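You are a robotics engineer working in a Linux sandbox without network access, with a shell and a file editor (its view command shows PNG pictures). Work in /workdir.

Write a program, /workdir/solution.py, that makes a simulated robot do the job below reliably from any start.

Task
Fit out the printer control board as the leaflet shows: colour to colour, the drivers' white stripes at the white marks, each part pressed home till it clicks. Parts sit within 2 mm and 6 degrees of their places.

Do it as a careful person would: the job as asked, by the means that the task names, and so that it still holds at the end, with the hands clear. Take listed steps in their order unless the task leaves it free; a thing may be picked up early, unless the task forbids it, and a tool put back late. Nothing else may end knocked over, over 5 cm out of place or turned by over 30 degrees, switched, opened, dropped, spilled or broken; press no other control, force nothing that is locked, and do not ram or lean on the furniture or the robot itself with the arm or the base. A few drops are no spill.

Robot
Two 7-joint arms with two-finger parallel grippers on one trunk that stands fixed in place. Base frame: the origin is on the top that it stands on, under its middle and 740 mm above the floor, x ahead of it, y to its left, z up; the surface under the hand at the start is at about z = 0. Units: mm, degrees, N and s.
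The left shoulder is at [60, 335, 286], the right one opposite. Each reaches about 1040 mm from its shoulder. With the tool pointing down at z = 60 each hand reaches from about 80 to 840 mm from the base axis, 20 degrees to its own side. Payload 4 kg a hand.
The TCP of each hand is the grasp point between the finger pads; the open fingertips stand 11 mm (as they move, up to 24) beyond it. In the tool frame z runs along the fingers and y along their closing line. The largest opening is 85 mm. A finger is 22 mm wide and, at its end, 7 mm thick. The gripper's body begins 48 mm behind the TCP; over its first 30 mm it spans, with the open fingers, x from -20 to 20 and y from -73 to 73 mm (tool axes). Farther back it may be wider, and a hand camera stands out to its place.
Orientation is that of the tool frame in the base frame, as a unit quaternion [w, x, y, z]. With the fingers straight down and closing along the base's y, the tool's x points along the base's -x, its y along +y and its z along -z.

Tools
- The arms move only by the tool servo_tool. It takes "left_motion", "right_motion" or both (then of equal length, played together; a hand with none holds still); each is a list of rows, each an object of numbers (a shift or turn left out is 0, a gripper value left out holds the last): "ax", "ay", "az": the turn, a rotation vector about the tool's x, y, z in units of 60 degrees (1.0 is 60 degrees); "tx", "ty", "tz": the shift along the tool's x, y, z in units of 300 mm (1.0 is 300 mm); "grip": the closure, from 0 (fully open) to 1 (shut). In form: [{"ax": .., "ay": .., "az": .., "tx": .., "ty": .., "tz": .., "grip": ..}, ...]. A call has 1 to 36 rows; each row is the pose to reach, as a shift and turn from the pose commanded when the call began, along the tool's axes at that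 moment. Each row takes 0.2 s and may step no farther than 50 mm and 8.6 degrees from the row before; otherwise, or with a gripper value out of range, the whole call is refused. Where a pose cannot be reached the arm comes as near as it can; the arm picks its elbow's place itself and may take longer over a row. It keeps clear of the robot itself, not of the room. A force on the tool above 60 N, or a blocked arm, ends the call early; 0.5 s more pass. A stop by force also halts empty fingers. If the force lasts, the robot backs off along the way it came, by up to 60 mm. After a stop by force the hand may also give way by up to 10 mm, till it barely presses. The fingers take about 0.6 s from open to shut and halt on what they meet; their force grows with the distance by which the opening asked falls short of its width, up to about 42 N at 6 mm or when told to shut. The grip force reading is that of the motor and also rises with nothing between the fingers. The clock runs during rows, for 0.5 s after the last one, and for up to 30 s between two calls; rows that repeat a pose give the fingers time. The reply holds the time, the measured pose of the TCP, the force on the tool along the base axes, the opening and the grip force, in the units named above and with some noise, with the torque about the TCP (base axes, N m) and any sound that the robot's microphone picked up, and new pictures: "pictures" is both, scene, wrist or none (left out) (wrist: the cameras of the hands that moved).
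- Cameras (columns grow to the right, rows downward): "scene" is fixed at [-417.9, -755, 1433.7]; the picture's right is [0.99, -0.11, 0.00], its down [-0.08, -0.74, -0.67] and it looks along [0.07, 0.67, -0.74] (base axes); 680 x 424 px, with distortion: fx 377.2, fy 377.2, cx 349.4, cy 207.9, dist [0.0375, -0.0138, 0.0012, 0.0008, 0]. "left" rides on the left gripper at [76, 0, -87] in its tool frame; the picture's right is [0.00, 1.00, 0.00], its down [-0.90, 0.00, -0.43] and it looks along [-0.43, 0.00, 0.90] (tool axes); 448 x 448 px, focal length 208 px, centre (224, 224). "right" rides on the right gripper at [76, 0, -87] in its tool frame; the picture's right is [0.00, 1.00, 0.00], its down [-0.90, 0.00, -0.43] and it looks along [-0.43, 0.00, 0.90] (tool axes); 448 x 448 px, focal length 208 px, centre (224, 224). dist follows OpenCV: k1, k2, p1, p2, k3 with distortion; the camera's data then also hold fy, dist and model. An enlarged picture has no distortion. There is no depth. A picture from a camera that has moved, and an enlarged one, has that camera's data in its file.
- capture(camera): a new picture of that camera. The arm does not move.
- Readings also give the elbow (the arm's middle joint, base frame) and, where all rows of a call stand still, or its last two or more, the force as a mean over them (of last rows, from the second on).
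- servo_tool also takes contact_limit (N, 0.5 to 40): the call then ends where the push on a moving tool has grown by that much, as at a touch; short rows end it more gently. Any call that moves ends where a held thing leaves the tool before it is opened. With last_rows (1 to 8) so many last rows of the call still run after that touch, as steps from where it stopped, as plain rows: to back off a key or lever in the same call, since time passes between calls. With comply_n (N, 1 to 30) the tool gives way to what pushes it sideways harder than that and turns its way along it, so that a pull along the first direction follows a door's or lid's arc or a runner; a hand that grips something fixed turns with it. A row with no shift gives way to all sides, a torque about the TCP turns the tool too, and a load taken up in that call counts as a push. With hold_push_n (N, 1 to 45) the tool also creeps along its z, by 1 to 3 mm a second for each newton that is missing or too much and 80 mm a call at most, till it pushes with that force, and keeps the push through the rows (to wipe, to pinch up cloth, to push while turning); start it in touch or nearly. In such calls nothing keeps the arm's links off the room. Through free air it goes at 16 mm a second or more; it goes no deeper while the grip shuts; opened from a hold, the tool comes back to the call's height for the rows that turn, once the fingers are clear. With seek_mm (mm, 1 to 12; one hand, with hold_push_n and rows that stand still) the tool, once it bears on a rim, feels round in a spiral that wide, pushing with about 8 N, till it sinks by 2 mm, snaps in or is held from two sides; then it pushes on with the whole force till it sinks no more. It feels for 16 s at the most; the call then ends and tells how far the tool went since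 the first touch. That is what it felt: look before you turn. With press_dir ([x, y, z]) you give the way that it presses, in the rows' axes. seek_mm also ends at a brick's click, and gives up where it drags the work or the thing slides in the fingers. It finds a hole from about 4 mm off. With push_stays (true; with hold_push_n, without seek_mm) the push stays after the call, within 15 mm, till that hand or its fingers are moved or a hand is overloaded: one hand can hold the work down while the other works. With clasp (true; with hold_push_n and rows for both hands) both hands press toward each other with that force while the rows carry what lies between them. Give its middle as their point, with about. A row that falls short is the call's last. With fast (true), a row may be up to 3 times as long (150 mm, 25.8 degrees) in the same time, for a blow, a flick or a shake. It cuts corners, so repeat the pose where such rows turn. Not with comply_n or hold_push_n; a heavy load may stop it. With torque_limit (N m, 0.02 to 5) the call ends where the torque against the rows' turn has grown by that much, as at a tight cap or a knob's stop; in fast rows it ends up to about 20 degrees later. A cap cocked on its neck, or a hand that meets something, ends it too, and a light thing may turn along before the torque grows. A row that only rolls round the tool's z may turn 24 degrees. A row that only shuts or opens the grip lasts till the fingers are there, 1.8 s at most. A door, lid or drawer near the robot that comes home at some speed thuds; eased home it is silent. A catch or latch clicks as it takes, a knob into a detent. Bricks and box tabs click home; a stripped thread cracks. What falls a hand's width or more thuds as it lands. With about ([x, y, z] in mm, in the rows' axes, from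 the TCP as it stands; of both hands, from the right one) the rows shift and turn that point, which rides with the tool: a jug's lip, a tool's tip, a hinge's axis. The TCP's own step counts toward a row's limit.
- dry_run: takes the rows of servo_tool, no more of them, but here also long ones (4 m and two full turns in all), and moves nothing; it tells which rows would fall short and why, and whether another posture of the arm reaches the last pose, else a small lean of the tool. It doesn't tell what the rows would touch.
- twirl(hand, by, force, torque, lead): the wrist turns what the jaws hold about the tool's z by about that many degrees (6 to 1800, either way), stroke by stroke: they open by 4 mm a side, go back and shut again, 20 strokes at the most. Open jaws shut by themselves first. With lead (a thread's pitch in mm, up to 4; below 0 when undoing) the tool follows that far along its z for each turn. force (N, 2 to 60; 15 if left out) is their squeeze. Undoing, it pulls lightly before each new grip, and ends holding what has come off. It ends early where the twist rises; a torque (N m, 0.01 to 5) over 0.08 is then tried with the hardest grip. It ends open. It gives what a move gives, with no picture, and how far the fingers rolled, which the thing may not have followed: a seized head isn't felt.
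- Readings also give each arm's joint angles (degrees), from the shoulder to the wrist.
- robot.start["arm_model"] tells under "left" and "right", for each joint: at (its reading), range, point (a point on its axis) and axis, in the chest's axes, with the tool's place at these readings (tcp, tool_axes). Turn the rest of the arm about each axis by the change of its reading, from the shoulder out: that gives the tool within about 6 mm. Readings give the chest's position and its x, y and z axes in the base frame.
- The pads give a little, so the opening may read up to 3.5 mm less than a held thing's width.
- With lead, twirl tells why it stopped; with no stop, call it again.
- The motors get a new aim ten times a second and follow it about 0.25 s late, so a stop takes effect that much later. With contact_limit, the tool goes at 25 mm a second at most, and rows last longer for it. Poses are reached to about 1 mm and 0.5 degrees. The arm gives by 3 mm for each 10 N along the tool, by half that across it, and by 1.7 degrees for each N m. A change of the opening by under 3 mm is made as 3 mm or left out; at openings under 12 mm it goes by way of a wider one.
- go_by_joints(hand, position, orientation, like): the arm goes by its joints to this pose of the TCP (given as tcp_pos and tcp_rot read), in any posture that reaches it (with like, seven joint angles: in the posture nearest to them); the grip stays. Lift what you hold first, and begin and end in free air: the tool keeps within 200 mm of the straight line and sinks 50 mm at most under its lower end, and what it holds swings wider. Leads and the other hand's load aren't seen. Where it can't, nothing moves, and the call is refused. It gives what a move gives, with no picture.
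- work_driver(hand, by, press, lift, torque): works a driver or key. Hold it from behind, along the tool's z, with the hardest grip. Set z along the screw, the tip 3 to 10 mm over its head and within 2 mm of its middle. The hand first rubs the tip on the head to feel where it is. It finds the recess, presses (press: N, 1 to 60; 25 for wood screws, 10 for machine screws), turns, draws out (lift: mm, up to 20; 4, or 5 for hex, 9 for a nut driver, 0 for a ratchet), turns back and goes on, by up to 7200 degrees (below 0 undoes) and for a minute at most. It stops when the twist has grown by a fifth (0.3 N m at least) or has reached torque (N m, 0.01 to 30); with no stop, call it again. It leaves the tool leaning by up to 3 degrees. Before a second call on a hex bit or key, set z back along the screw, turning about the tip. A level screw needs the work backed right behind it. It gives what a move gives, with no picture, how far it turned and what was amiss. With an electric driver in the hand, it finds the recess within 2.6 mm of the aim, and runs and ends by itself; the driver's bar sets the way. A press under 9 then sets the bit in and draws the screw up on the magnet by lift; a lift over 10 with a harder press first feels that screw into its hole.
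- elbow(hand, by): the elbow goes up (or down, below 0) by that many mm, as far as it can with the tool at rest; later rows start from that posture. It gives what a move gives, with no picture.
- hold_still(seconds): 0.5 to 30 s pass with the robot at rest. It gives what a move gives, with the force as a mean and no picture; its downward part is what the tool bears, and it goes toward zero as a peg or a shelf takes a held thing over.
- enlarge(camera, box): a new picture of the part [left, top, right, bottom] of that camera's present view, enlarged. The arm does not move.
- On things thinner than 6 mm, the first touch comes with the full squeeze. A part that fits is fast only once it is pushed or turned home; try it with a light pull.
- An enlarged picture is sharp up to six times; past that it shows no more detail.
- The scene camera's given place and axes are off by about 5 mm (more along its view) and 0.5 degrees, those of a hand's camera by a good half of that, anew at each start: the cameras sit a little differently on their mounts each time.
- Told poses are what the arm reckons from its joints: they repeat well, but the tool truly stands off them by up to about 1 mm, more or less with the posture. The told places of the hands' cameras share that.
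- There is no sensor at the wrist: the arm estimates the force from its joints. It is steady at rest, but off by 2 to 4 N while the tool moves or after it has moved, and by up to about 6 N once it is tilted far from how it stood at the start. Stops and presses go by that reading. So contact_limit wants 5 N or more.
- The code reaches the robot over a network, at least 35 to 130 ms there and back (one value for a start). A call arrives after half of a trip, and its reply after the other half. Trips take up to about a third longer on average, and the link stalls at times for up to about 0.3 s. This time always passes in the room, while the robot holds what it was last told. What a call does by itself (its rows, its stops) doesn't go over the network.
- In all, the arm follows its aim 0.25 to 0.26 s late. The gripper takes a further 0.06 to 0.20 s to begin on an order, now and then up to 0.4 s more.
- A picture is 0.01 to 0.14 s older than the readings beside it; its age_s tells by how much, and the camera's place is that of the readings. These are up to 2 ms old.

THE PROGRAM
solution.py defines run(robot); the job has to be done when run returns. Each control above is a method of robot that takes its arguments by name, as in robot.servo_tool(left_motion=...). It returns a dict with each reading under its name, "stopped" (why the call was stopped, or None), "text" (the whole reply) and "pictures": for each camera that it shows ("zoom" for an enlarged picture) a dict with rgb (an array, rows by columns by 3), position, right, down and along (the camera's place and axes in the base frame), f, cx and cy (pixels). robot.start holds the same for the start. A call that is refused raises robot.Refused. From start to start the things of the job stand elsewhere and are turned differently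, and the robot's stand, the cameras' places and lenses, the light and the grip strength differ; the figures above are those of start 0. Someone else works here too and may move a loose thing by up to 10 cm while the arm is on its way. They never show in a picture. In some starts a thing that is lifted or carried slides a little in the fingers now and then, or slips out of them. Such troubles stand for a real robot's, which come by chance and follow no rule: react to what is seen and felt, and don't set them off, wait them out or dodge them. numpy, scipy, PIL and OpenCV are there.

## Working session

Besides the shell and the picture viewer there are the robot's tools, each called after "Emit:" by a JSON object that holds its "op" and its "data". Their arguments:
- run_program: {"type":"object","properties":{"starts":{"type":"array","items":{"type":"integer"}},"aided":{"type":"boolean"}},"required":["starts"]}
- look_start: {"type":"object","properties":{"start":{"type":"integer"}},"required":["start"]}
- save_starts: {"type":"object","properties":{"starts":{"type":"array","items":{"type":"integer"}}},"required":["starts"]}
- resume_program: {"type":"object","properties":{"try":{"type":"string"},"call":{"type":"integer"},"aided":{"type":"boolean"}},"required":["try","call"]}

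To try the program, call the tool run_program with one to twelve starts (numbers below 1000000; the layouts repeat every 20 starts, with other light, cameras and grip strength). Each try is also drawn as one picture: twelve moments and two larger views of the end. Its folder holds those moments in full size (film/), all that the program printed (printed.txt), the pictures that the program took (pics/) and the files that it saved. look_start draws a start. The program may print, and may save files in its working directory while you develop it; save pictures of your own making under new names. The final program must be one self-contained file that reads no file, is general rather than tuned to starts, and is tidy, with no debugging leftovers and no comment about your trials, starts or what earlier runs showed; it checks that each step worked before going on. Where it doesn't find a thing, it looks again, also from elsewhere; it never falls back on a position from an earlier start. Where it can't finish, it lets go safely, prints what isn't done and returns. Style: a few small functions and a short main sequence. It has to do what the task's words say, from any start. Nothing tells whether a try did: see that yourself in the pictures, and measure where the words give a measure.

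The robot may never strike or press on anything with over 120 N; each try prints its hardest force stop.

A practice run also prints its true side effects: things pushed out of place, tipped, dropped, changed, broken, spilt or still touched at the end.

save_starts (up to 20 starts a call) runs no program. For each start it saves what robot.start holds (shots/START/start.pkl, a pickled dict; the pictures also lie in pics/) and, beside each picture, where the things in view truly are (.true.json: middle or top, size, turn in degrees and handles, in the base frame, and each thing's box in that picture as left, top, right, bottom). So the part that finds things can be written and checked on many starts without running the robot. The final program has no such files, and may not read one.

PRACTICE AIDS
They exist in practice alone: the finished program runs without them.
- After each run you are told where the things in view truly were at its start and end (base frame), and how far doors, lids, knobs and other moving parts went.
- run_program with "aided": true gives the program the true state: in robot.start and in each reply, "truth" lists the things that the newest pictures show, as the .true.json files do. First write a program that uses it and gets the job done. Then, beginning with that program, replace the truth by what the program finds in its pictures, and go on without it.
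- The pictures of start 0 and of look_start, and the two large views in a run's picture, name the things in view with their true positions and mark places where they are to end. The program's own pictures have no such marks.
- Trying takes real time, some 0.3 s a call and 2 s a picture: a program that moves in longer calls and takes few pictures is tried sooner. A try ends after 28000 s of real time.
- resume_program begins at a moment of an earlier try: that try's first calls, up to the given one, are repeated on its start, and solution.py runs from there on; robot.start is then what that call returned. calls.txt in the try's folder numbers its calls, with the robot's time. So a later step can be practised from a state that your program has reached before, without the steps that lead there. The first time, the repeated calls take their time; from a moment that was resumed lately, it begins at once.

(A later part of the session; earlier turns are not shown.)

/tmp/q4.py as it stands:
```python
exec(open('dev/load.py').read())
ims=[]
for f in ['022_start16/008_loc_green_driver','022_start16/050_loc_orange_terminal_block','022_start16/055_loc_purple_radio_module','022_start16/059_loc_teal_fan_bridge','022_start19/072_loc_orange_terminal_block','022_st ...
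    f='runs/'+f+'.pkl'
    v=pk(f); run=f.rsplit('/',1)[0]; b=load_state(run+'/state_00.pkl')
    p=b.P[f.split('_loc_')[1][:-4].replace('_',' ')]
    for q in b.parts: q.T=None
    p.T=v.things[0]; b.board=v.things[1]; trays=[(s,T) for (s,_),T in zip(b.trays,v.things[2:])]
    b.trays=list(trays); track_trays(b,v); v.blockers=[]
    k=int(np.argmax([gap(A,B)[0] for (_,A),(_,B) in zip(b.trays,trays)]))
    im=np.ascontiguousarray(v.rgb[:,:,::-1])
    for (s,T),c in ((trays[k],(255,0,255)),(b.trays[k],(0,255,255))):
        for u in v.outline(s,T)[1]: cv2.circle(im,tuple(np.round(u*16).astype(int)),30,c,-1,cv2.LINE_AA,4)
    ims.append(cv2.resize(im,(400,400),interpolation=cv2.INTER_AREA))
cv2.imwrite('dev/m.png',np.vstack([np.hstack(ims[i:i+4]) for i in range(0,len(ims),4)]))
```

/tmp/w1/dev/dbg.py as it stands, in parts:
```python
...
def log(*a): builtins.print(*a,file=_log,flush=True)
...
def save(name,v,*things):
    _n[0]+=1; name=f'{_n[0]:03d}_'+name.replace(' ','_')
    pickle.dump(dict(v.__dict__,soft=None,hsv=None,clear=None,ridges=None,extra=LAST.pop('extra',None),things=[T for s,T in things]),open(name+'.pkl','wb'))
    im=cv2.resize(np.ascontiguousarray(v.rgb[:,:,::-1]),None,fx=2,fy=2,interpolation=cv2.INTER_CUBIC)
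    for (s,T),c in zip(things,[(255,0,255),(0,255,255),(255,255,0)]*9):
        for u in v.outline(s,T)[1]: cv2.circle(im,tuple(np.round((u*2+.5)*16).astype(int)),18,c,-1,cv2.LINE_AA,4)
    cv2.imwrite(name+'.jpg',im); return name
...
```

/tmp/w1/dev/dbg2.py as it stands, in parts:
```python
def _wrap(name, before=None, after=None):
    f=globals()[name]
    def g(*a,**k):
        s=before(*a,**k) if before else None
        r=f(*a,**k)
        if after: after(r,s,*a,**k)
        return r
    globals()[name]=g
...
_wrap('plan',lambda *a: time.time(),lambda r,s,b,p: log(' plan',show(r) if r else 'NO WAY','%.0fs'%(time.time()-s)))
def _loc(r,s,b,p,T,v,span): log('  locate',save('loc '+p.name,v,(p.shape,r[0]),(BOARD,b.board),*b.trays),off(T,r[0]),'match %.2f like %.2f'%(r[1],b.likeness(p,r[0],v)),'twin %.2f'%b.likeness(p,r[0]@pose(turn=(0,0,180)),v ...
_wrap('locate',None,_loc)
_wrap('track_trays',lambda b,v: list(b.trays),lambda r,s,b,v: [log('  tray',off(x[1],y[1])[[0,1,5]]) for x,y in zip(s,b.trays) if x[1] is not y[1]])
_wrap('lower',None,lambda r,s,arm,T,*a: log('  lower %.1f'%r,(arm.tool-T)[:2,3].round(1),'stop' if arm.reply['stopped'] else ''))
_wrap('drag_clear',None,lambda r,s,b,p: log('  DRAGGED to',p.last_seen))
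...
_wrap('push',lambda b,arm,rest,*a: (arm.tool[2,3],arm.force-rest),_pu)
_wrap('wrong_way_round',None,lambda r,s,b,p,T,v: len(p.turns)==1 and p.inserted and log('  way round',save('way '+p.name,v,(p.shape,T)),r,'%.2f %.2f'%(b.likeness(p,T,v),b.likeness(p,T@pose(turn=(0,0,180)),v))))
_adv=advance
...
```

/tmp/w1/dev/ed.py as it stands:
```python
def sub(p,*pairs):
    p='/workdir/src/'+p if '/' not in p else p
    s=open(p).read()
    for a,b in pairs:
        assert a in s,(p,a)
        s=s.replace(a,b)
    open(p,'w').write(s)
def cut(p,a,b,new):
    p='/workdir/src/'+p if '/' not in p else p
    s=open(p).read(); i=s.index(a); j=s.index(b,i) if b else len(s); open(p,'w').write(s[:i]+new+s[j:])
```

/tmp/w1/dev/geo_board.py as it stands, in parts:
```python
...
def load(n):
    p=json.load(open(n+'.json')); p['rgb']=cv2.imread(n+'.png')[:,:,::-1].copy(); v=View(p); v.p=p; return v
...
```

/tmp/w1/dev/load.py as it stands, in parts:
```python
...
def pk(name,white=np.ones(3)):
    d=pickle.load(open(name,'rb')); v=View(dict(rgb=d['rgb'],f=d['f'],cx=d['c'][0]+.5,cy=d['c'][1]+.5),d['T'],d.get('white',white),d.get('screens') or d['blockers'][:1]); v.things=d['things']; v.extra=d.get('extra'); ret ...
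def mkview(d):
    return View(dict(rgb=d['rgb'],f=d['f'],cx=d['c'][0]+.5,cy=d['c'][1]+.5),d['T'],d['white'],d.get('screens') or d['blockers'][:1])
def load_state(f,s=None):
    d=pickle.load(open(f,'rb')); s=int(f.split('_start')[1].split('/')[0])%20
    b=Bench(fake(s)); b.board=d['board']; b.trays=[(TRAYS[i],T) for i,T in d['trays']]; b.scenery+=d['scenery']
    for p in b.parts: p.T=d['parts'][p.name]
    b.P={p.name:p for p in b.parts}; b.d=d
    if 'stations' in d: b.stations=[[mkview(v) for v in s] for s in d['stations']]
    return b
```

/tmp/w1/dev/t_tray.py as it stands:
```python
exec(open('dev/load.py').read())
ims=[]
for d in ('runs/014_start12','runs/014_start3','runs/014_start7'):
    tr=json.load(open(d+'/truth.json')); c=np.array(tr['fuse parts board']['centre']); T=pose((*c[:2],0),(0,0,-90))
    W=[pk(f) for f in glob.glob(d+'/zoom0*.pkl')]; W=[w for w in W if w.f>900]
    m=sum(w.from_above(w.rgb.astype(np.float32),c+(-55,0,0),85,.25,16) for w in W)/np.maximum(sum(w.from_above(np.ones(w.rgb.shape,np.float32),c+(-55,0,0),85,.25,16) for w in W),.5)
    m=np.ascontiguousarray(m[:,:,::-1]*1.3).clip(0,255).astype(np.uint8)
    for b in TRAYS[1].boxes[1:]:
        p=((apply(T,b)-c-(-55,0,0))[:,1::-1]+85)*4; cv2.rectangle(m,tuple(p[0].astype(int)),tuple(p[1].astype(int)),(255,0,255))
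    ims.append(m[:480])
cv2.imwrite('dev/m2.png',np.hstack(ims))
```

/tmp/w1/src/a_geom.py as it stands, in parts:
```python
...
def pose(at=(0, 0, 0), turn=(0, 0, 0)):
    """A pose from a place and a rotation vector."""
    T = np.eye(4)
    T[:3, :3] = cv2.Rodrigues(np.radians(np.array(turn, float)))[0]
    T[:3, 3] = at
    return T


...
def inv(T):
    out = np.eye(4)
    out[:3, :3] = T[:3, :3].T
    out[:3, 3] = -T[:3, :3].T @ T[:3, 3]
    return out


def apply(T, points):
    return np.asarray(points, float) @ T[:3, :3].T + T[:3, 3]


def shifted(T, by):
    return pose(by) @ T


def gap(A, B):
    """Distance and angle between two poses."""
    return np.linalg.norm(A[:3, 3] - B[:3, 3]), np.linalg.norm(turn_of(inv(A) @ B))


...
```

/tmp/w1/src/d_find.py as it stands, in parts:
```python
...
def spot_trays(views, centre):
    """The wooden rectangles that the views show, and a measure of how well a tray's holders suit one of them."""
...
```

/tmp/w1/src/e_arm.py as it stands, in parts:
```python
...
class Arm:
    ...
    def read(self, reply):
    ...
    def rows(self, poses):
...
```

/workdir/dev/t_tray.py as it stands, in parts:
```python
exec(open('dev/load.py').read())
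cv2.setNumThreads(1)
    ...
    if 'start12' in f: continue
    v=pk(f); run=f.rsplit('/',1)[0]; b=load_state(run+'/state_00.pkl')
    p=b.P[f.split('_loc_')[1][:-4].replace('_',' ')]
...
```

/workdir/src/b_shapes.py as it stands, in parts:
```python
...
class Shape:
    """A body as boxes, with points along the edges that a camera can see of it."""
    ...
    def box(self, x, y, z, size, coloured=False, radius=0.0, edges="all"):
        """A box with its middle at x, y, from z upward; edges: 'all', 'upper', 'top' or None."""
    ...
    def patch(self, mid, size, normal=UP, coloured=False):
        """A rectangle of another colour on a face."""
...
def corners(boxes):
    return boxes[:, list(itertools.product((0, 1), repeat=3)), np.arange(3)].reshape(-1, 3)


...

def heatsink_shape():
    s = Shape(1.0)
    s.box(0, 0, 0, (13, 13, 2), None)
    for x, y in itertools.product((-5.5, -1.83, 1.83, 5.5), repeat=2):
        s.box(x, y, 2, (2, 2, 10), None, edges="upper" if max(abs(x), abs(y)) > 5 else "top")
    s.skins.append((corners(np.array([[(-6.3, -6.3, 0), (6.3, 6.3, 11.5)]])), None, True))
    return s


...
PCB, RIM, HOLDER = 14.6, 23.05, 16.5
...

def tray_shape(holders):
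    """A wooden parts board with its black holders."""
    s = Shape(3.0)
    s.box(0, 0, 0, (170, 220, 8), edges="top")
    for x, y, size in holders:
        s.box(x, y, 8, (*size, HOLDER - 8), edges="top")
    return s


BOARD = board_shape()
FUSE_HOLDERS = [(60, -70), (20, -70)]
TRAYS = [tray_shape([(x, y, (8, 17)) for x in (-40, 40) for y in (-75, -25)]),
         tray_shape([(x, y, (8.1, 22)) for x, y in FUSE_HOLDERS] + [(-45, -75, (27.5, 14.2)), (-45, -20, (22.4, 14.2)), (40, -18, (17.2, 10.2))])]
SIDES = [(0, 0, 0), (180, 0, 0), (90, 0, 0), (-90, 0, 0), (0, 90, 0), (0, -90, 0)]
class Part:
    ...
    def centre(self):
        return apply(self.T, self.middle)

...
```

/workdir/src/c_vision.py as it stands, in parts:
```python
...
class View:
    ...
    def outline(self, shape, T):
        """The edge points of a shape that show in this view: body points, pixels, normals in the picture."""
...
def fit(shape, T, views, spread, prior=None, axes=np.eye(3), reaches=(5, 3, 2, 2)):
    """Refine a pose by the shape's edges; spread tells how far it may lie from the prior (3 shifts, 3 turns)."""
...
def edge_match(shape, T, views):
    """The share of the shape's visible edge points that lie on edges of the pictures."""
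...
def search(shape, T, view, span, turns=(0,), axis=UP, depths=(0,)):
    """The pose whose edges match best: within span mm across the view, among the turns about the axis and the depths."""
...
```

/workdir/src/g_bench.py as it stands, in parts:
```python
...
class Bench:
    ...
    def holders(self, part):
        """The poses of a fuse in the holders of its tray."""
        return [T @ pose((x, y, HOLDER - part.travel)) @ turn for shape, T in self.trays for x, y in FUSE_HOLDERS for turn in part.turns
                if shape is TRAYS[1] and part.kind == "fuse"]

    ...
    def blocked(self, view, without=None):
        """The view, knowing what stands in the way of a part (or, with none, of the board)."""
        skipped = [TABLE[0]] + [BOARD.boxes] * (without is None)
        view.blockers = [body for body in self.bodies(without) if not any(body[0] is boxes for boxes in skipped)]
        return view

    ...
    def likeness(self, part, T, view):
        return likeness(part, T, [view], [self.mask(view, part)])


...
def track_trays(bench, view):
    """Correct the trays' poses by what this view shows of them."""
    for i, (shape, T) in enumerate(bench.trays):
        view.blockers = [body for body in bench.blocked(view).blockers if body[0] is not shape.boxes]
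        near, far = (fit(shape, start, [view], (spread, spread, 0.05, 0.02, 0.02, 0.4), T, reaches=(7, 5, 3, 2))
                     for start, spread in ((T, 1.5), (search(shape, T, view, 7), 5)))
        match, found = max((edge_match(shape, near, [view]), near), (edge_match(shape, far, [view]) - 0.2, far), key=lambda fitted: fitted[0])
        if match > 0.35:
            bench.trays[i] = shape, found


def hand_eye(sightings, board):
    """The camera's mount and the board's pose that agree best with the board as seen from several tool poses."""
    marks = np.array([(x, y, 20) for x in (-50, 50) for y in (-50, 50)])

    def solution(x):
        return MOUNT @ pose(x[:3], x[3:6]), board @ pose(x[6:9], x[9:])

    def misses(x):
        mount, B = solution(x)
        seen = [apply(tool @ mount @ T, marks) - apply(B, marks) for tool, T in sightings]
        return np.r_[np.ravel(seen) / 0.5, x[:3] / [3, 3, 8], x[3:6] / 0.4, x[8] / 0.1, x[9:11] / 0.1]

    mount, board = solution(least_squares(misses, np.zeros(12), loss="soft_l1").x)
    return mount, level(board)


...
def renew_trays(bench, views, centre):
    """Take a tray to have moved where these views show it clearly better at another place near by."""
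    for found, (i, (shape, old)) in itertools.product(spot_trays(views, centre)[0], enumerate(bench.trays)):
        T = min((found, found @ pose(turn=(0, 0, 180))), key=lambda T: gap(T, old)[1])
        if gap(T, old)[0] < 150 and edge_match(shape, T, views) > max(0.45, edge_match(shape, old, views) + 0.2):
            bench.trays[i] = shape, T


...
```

View /workdir/dev/m.png

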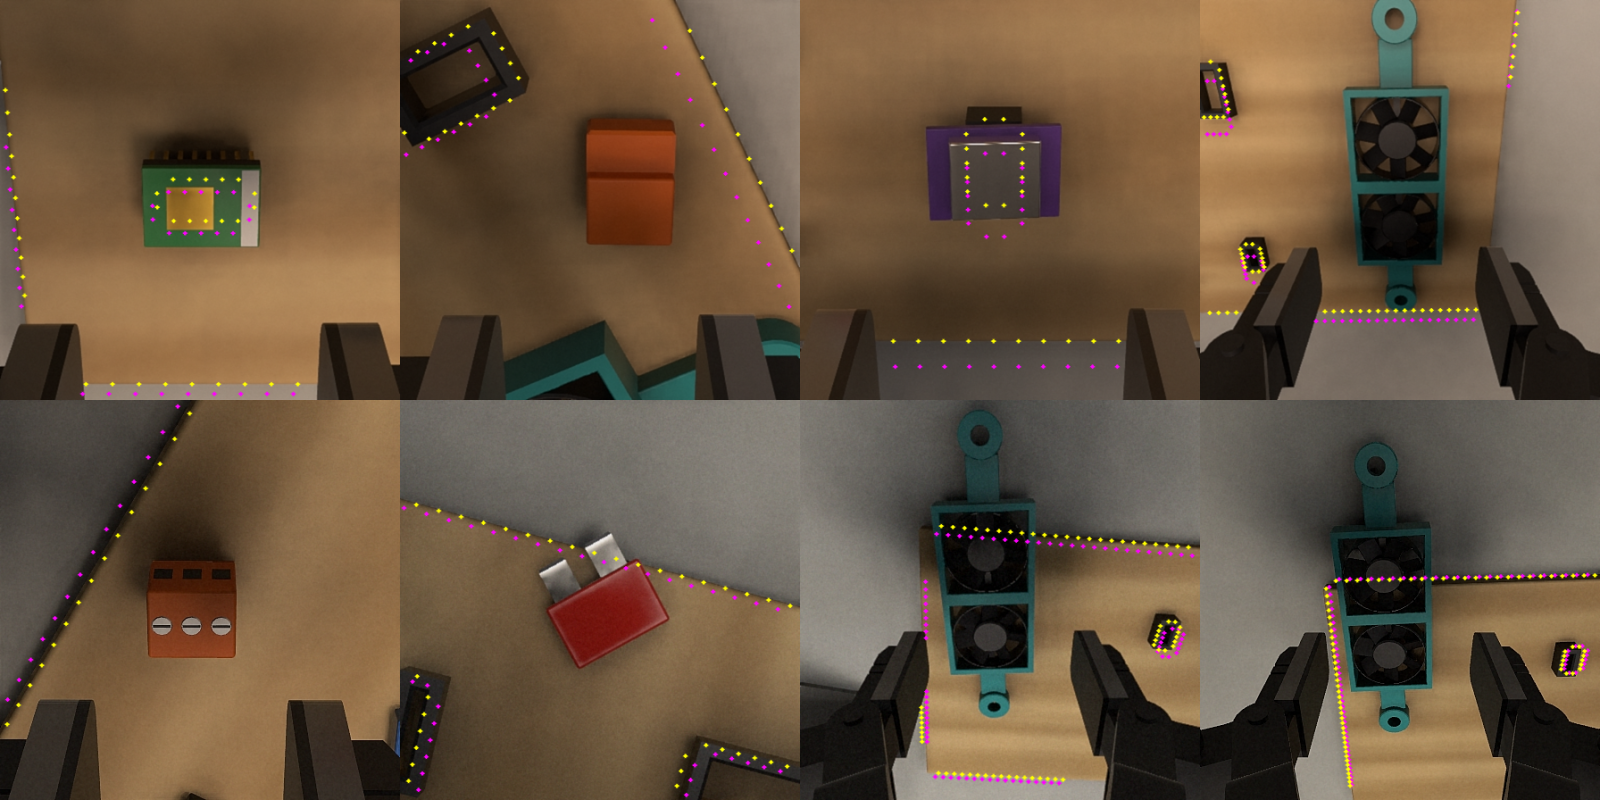

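```bash
cd /workdir; cat > /tmp/e5.py <<'E'
exec(open('/workdir/dev/ed.py').read())
cut('b_shapes.py','def tray_shape','BOARD = board_shape','''def tray_shape(holders, slotted=False):
    """A wooden parts board with its black holders."""
    s = Shape(2.0)
    s.box(0, 0, 0, (170, 220, 8))
    for x, y, size in holders:
        s.box(x, y, 8, (*size, HOLDER - 8))
        if slotted:
            s.patch((x, y, HOLDER), np.subtract(size, 3.8))
    return s


''')
sub('b_shapes.py',('''(40, -18, (17.2, 10.2))])]''','''(40, -18, (17.2, 10.2))], True)]'''))
E
python3 /tmp/e5.py; time python3 dev/t_tray.py | cut -c1-200; python3 /tmp/q4.py
```

```text
022_start16/008_loc_green_driver.pkl [2.5 0. ]
022_start16/059_loc_teal_fan_bridge.pkl [0.  7.6]
022_start7/064_loc_teal_fan_bridge.pkl [0.  1.5]
157 after 4.5 offset: <1: 13, 1-4: 4, 4-5: 138, >5: 2
[(np.float64(0.11), '022_start15/048_loc_red_fuse.pkl'), (np.float64(0.11), '022_start15/047_loc_red_fuse.pkl'), (np.float64(0.1), '022_start15/056_loc_red_fuse.pkl'), (np.float64(0.08), '022_start15/
[np.float64(-0.13), np.float64(-0.14), np.float64(-0.15), np.float64(-0.15), np.float64(0.11), np.float64(0.11), np.float64(0.03), np.float64(0.01), np.float64(0.08), np.float64(0.1), np.float64(-0.12
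real	1m0.631s
user	0m57.289s
sys	0m2.695s
```

View /workdir/dev/m.png

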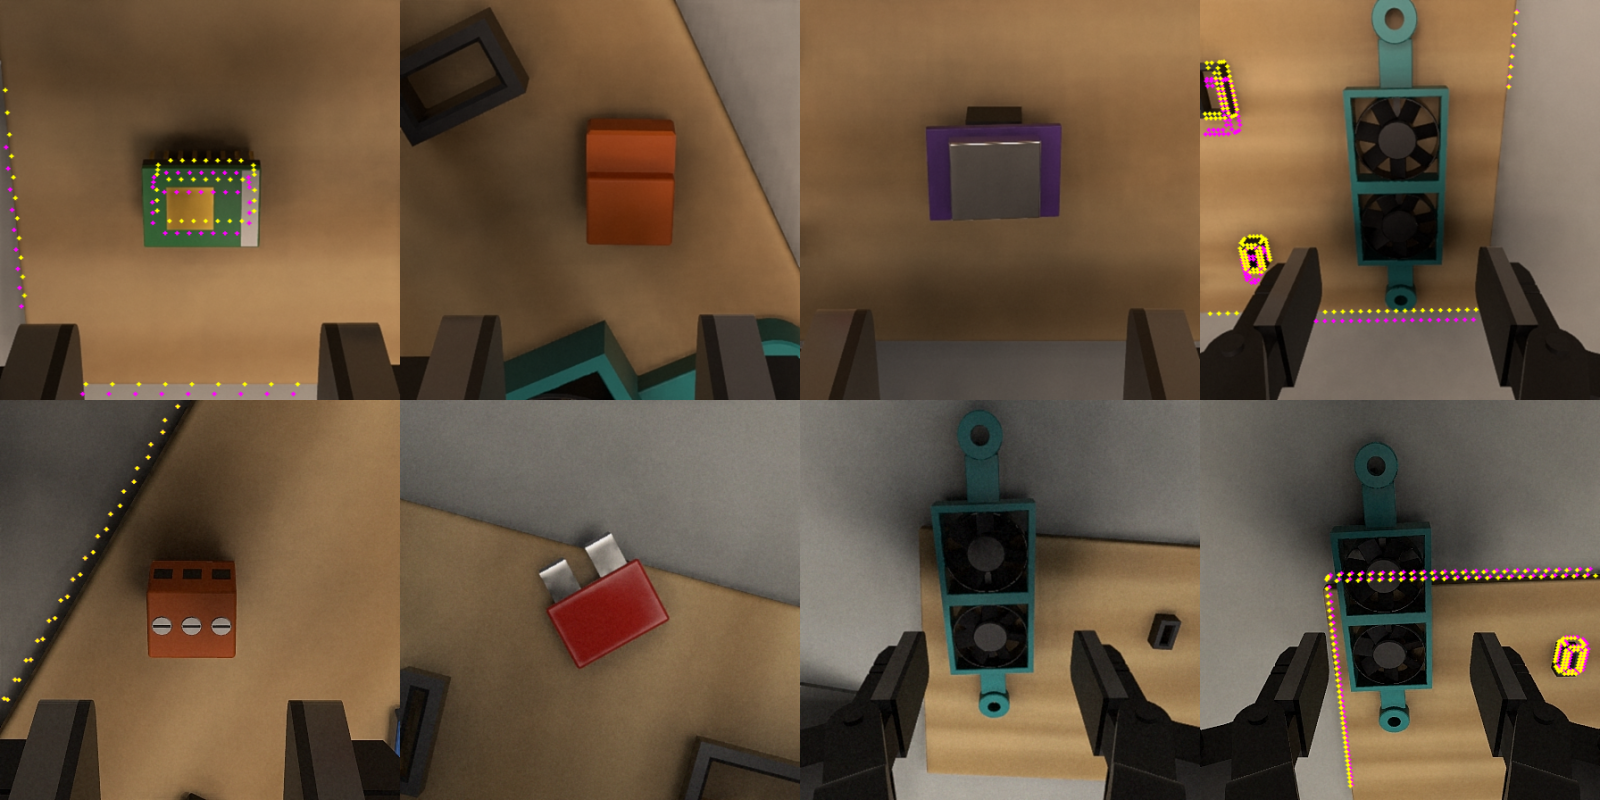

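```bash
cd /workdir; cat > /tmp/q5.py <<'E'
exec(open('dev/load.py').read())
cv2.setNumThreads(1)
rng=np.random.default_rng(0); rows=[]
def both(shape,T,view):
    near,far=(fit(shape,start,[view],(spread,spread,0.05,0.02,0.02,0.4),T,reaches=(7,5,3,2)) for start,spread in ((T,1.5),(search(shape,T,view,7),5)))
    return near,far,edge_match(shape,near,[view]),edge_match(shape,far,[view])
for f in sorted(glob.glob('runs/02[12]*/*_loc_*.pkl')):
    if '022_start12' in f or 'driver' in f or 'heatsink' in f: continue
    v=pk(f); run=f.rsplit('/',1)[0]; b=load_state(run+'/state_00.pkl')
    p=b.P[f.split('_loc_')[1][:-4].replace('_',' ')]
    for q in b.parts: q.T=None
    p.T=v.things[0]; b.board=v.things[1]; b.trays=[(s,T) for (s,_),T in zip(b.trays,v.things[2:])]
    s,T=[t for t in b.trays if t[0] is TRAYS[1]][0]
    v.blockers=[body for body in b.blocked(v).blockers if body[0] is not s.boxes]
    n=len(v.outline(s,T)[0])
    if n<20: continue
    d=lambda A,B: np.linalg.norm(apply(A@inv(B),p.centre())-p.centre())
    n0,f0,a,c=both(s,T,v); base=f0 if c>a+.1 else n0
    ang=rng.uniform(0,6.3); n1,f1,a1,c1=both(s,shifted(base,4.5*np.array([np.cos(ang),np.sin(ang),0])),v)
    rows.append((n,a,c,d(n0,T),d(f0,n0),a1,c1,d(n1,base),d(f1,base)))
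    if d(f0,n0)>1 and c>a+.05: print(f[5:],np.round(rows[-1],2))
r=np.array(rows); print(len(r),'near match',np.percentile(r[:,1],[10,25,50,75]))
for lo in(.25,.3,.35):
  for dm in (.1,.15,.2):
    acc=(r[:,6]>lo)&(r[:,6]>r[:,5]+dm); big=r[:,0]>60
    print(lo,dm,'accepted',acc.sum(),'good',(acc&(r[:,8]<1)).sum(),'worse',(acc&(r[:,8]>4.5)).sum(),'| many points',big.sum(),(acc&big).sum(),(acc&big&(r[:,8]<1)).sum())
E
python3 /tmp/q5.py
```

```text
021_start10/047_loc_green_terminal_block.pkl [101.     0.26   0.48   0.17   2.85   0.23   0.48   4.79   0.03]
021_start10/053_loc_orange_terminal_block.pkl [60.    0.25  0.56  0.3   2.99  0.14  0.56  4.12  0.  ]
021_start10/063_loc_teal_fan_bridge.pkl [175.     0.47   0.73   1.78   1.81   0.47   0.74   2.25   0.08]
021_start11/051_loc_blue_fuse.pkl [39.    0.06  0.24  0.14  2.7   0.17  0.2   4.68  1.46]
021_start11/054_loc_green_terminal_block.pkl [72.    0.23  0.4   0.93  5.93  0.12  0.4   4.65  0.04]
021_start11/058_loc_orange_terminal_block.pkl [110.     0.08   0.52   0.13   9.13   0.31   0.52   4.52   0.01]
021_start11/066_loc_teal_fan_bridge.pkl [201.     0.25   0.63   1.01   8.63   0.26   0.65   2.34   0.09]
021_start12/052_loc_orange_terminal_block.pkl [128.     0.24   0.46   0.66   3.15   0.16   0.47   5.33   0.03]
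021_start12/053_loc_orange_terminal_block.pkl [138.     0.32   0.46   0.47   2.29   0.24   0.46   5.15   0.05]
021_start12/058_loc_purple_radio_module.pkl [81.    0.28  0.47  0.65  1.24  0.1   0.48  4.67  0.03]
021_start12/060_loc_purple_radio_module.pkl [40.    0.35  0.54  0.52  2.07  0.12  0.54  4.3   0.02]
021_start3/044_loc_blue_fuse.pkl [58.    0.24  0.39  0.34  4.57  0.27  0.39  4.31  0.01]
021_start3/065_loc_orange_terminal_block.pkl [61.    0.13  0.28  0.47  2.13  0.16  0.27  5.07  0.04]
021_start3/072_loc_purple_radio_module.pkl [28.    0.15  0.42  0.94  2.2   0.07  0.23  4.55  0.79]
021_start3/075_loc_teal_fan_bridge.pkl [76.    0.24  0.49  1.82  1.53  0.15  0.5   4.19  0.13]
021_start5/045_loc_blue_fuse.pkl [23.    0.24  0.53  0.74  2.16  0.25  0.52  4.14  0.01]
021_start5/048_loc_green_terminal_block.pkl [141.     0.25   0.49   0.38   2.28   0.19   0.5    4.09   0.01]
021_start5/054_loc_orange_terminal_block.pkl [47.    0.39  0.46  0.67  1.9   0.18  0.47  4.19  1.91]
021_start5/061_loc_purple_radio_module.pkl [110.     0.3    0.49   0.1    1.92   0.27   0.49   3.91   0.01]
021_start8/051_loc_green_terminal_block.pkl [54.    0.21  0.33  0.54  3.48  0.27  0.27  4.38  1.93]
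021_start8/056_loc_orange_terminal_block.pkl [53.    0.22  0.5   0.29  3.87  0.17  0.5   5.38  0.02]
021_start8/060_loc_purple_radio_module.pkl [95.    0.14  0.4   0.82  2.64  0.22  0.44  3.92  0.15]
022_start14/043_loc_blue_fuse.pkl [41.    0.13  0.27  0.49  6.02  0.12  0.24  4.76  1.72]
022_start14/046_loc_green_terminal_block.pkl [77.    0.16  0.35  0.97  4.61  0.29  0.38  3.6   0.77]
022_start14/050_loc_orange_terminal_block.pkl [89.    0.06  0.33  0.47  5.08  0.18  0.34  4.58  0.03]
022_start16/050_loc_orange_terminal_block.pkl [81.    0.1   0.48  0.19  4.82  0.2   0.42  4.09  0.39]
022_start16/055_loc_purple_radio_module.pkl [20.    0.    0.53  0.01  6.66  0.14  0.53  4.75  0.02]
022_start16/059_loc_teal_fan_bridge.pkl [128.     0.22   0.63   0.23   7.83   0.3    0.64   4.54   0.2 ]
022_start3/044_loc_blue_fuse.pkl [57.    0.12  0.22  0.18  6.47  0.17  0.24  4.46  0.04]
022_start3/047_loc_green_terminal_block.pkl [44.    0.13  0.34  0.59  4.44  0.19  0.43  3.91  3.17]
022_start3/052_loc_orange_terminal_block.pkl [58.    0.14  0.39  0.34  3.69  0.16  0.39  4.79  0.02]
022_start3/059_loc_purple_radio_module.pkl [35.    0.12  0.37  0.5   3.89  0.11  0.32  3.79  0.26]
022_start3/062_loc_teal_fan_bridge.pkl [129.     0.25   0.52   1.19   3.51   0.38   0.53   4.78   0.15]
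022_start7/050_loc_orange_terminal_block.pkl [74.    0.39  0.53  0.15  1.19  0.28  0.53  4.21  0.  ]
022_start7/064_loc_teal_fan_bridge.pkl [131.     0.4    0.52   1.5    3.05   0.31   0.58   4.4    0.45]
100 near match [0.13 0.25 0.44 0.5 ]
0.25 0.1 accepted 89 good 82 worse 0 | many points 65 60 58
0.25 0.15 accepted 86 good 79 worse 0 | many points 65 58 56
0.25 0.2 accepted 77 good 72 worse 0 | many points 65 52 51
0.3 0.1 accepted 88 good 81 worse 0 | many points 65 59 57
0.3 0.15 accepted 86 good 79 worse 0 | many points 65 58 56
0.3 0.2 accepted 77 good 72 worse 0 | many points 65 52 51
0.35 0.1 accepted 85 good 78 worse 0 | many points 65 57 55
0.35 0.15 accepted 83 good 76 worse 0 | many points 65 56 54
0.35 0.2 accepted 75 good 70 worse 0 | many points 65 51 50
```

```bash
cd /workdir; cat > /tmp/e6.py <<'E'
exec(open('/workdir/dev/ed.py').read())
cut('g_bench.py','        match, found = max((edge_match(shape, near','def hand_eye','''        found = far if edge_match(shape, far, [view]) > edge_match(shape, near, [view]) + 0.1 else near
        if edge_match(shape, found, [view]) > 0.3:
            bench.trays[i] = shape, found


''')
E
python3 /tmp/e6.py; cat > /tmp/q6.py <<'E'
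exec(open('dev/load.py').read())
cv2.setNumThreads(1)
def oldshape(s):
    o=Shape(3.0)
    for bx in s.boxes: o.box(*bx.mean(0)[:2],bx[0,2],bx[1]-bx[0],edges='top')
    return o
OLD={id(s):oldshape(s) for s in TRAYS}
for f in sorted(glob.glob('runs/02[12]*/001_look.pkl')):
    b=load_state(f); out=[]
    if len(b.trays)<2: continue
    for (c,st),(s,T) in zip(b.d['looks'],b.trays):
        vs=[mkview(x[0]) for x in st]
        found=spot_trays(vs,c)[0]
        F=min([x for F in found for x in (F,F@pose(turn=(0,0,180)))],key=lambda F:sum(gap(F,T)),default=T)
        out.append('old %.2f new %.2f | refound off %.1f %.2f | moved %.2f'%(edge_match(OLD[id(s)],T,vs),edge_match(s,T,vs),gap(F,T)[0],edge_match(s,F,vs),edge_match(s,shifted(T,(15,15,0)),vs)))
    print(f[5:17],out)
E
python3 /tmp/q6.py; cat /tmp/look_new.txt
```

```text
021_start1/0 ['old 0.68 new 0.66 | refound off 0.0 0.66 | moved 0.17', 'old 0.65 new 0.60 | refound off 0.7 0.61 | moved 0.09']
021_start10/ ['old 0.61 new 0.57 | refound off 0.9 0.59 | moved 0.11', 'old 0.56 new 0.57 | refound off 1.4 0.59 | moved 0.13']
021_start11/ ['old 0.59 new 0.53 | refound off 0.5 0.56 | moved 0.07', 'old 0.58 new 0.57 | refound off 1.5 0.61 | moved 0.08']
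021_start12/ ['old 0.59 new 0.54 | refound off 0.6 0.58 | moved 0.12', 'old 0.67 new 0.64 | refound off 0.3 0.66 | moved 0.13']
021_start3/0 ['old 0.65 new 0.60 | refound off 0.3 0.62 | moved 0.08', 'old 0.61 new 0.58 | refound off 0.6 0.61 | moved 0.13']
021_start5/0 ['old 0.67 new 0.58 | refound off 0.0 0.58 | moved 0.15', 'old 0.65 new 0.56 | refound off 1.3 0.67 | moved 0.11']
021_start6/0 ['old 0.67 new 0.57 | refound off 0.2 0.58 | moved 0.12', 'old 0.69 new 0.68 | refound off 0.1 0.68 | moved 0.14']
021_start8/0 ['old 0.65 new 0.59 | refound off 1.6 0.62 | moved 0.15', 'old 0.72 new 0.68 | refound off 0.3 0.68 | moved 0.14']
022_start12/ ['old 0.49 new 0.55 | refound off 0.0 0.55 | moved 0.07', 'old 0.41 new 0.47 | refound off 0.0 0.47 | moved 0.04']
022_start14/ ['old 0.57 new 0.47 | refound off 2.1 0.56 | moved 0.11', 'old 0.60 new 0.57 | refound off 1.4 0.69 | moved 0.14']
022_start15/ ['old 0.60 new 0.53 | refound off 0.9 0.64 | moved 0.07', 'old 0.67 new 0.65 | refound off 0.6 0.65 | moved 0.11']
022_start16/ ['old 0.57 new 0.51 | refound off 1.4 0.58 | moved 0.06', 'old 0.50 new 0.52 | refound off 2.0 0.57 | moved 0.12']
022_start17/ ['old 0.61 new 0.54 | refound off 0.4 0.55 | moved 0.05', 'old 0.56 new 0.56 | refound off 1.4 0.55 | moved 0.12']
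022_start18/ ['old 0.61 new 0.56 | refound off 1.3 0.64 | moved 0.13', 'old 0.67 new 0.65 | refound off 0.5 0.65 | moved 0.09']
022_start19/ ['old 0.60 new 0.54 | refound off 0.7 0.56 | moved 0.07', 'old 0.66 new 0.64 | refound off 0.4 0.65 | moved 0.13']
022_start3/0 ['old 0.64 new 0.58 | refound off 1.0 0.58 | moved 0.09', 'old 0.54 new 0.52 | refound off 2.1 0.61 | moved 0.14']
022_start7/0 ['old 0.63 new 0.60 | refound off 0.5 0.58 | moved 0.13', 'old 0.72 new 0.66 | refound off 0.0 0.66 | moved 0.11']
/workdir/runs/020_start0 97s
/workdir/runs/020_start16 70s
   teal fan bridge [ 369.53 -495.     14.  ] [368.0, -495.0, 14.0] tilt 0 0 [np.float64(0.64)]
/workdir/runs/020_start2 86s
   teal fan bridge [ 367.65 -394.83   14.  ] [368.0, -395.0, 14.0] tilt 0 0 [np.float64(0.67)]
/workdir/runs/020_start3 82s
```

```bash
cd /workdir; python3 - <<'E'
exec(open('/workdir/dev/ed.py').read())
sub('g_bench.py',('max(0.45, edge_match(shape, old','max(0.4, edge_match(shape, old'))
sub('/workdir/dev/dbg2.py',
("'twin %.2f'%b.likeness(p,r[0]@pose(turn=(0,0,180)),v) if len(p.turns)==1 else '')","'twin %.2f'%b.likeness(p,r[0]@p.twin,v))"),
("len(p.turns)==1 and p.inserted and log","(r or len(p.turns)==1 and p.inserted) and log"),
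("b.likeness(p,T@pose(turn=(0,0,180)),v)","b.likeness(p,T@p.twin,v)"),
("_wrap('lower',","_wrap('track_trays',None,lambda r,s,b,v: 'held' in LAST and log('  holder',save('hold',v,LAST.pop('held'),*b.trays)))\n_wrap('spot_leaflet',None,lambda r,s,*a: log('leaflet',r and [apply(r[1],c).round()[:2] for c in corners(r[0])[[1,5]]]))\n_wrap('lower',"))
E
./build.sh dev/dbg.py dev/dbg2.py dev/dbg3.py; sleep 420; cat /tmp/look_new.txt
```

```text
/workdir/runs/020_start0 97s
/workdir/runs/020_start16 70s
   teal fan bridge [ 369.53 -495.     14.  ] [368.0, -495.0, 14.0] tilt 0 0 [np.float64(0.64)]
/workdir/runs/020_start2 86s
   teal fan bridge [ 367.65 -394.83   14.  ] [368.0, -395.0, 14.0] tilt 0 0 [np.float64(0.67)]
/workdir/runs/020_start3 82s
/workdir/runs/020_start4 87s
   teal fan bridge [ 367.34 -295.2    14.  ] [368.0, -295.0, 14.0] tilt 0 0 [np.float64(0.67)]
/workdir/runs/020_start5 105s
   teal fan bridge [ 398.34 -181.26   14.  ] [398.0, -181.0, 14.0] tilt 0 0 [np.float64(0.66), 0]
/workdir/runs/020_start7 95s
/workdir/runs/020_start9 111s
   blue fuse [ 394.16 -133.04   10.5 ] [395.0, -133.0, 11.0] tilt 90 90 [np.float64(0.66), np.float64(0.45), np.float64(0.42), np.float64(0.41)]
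```

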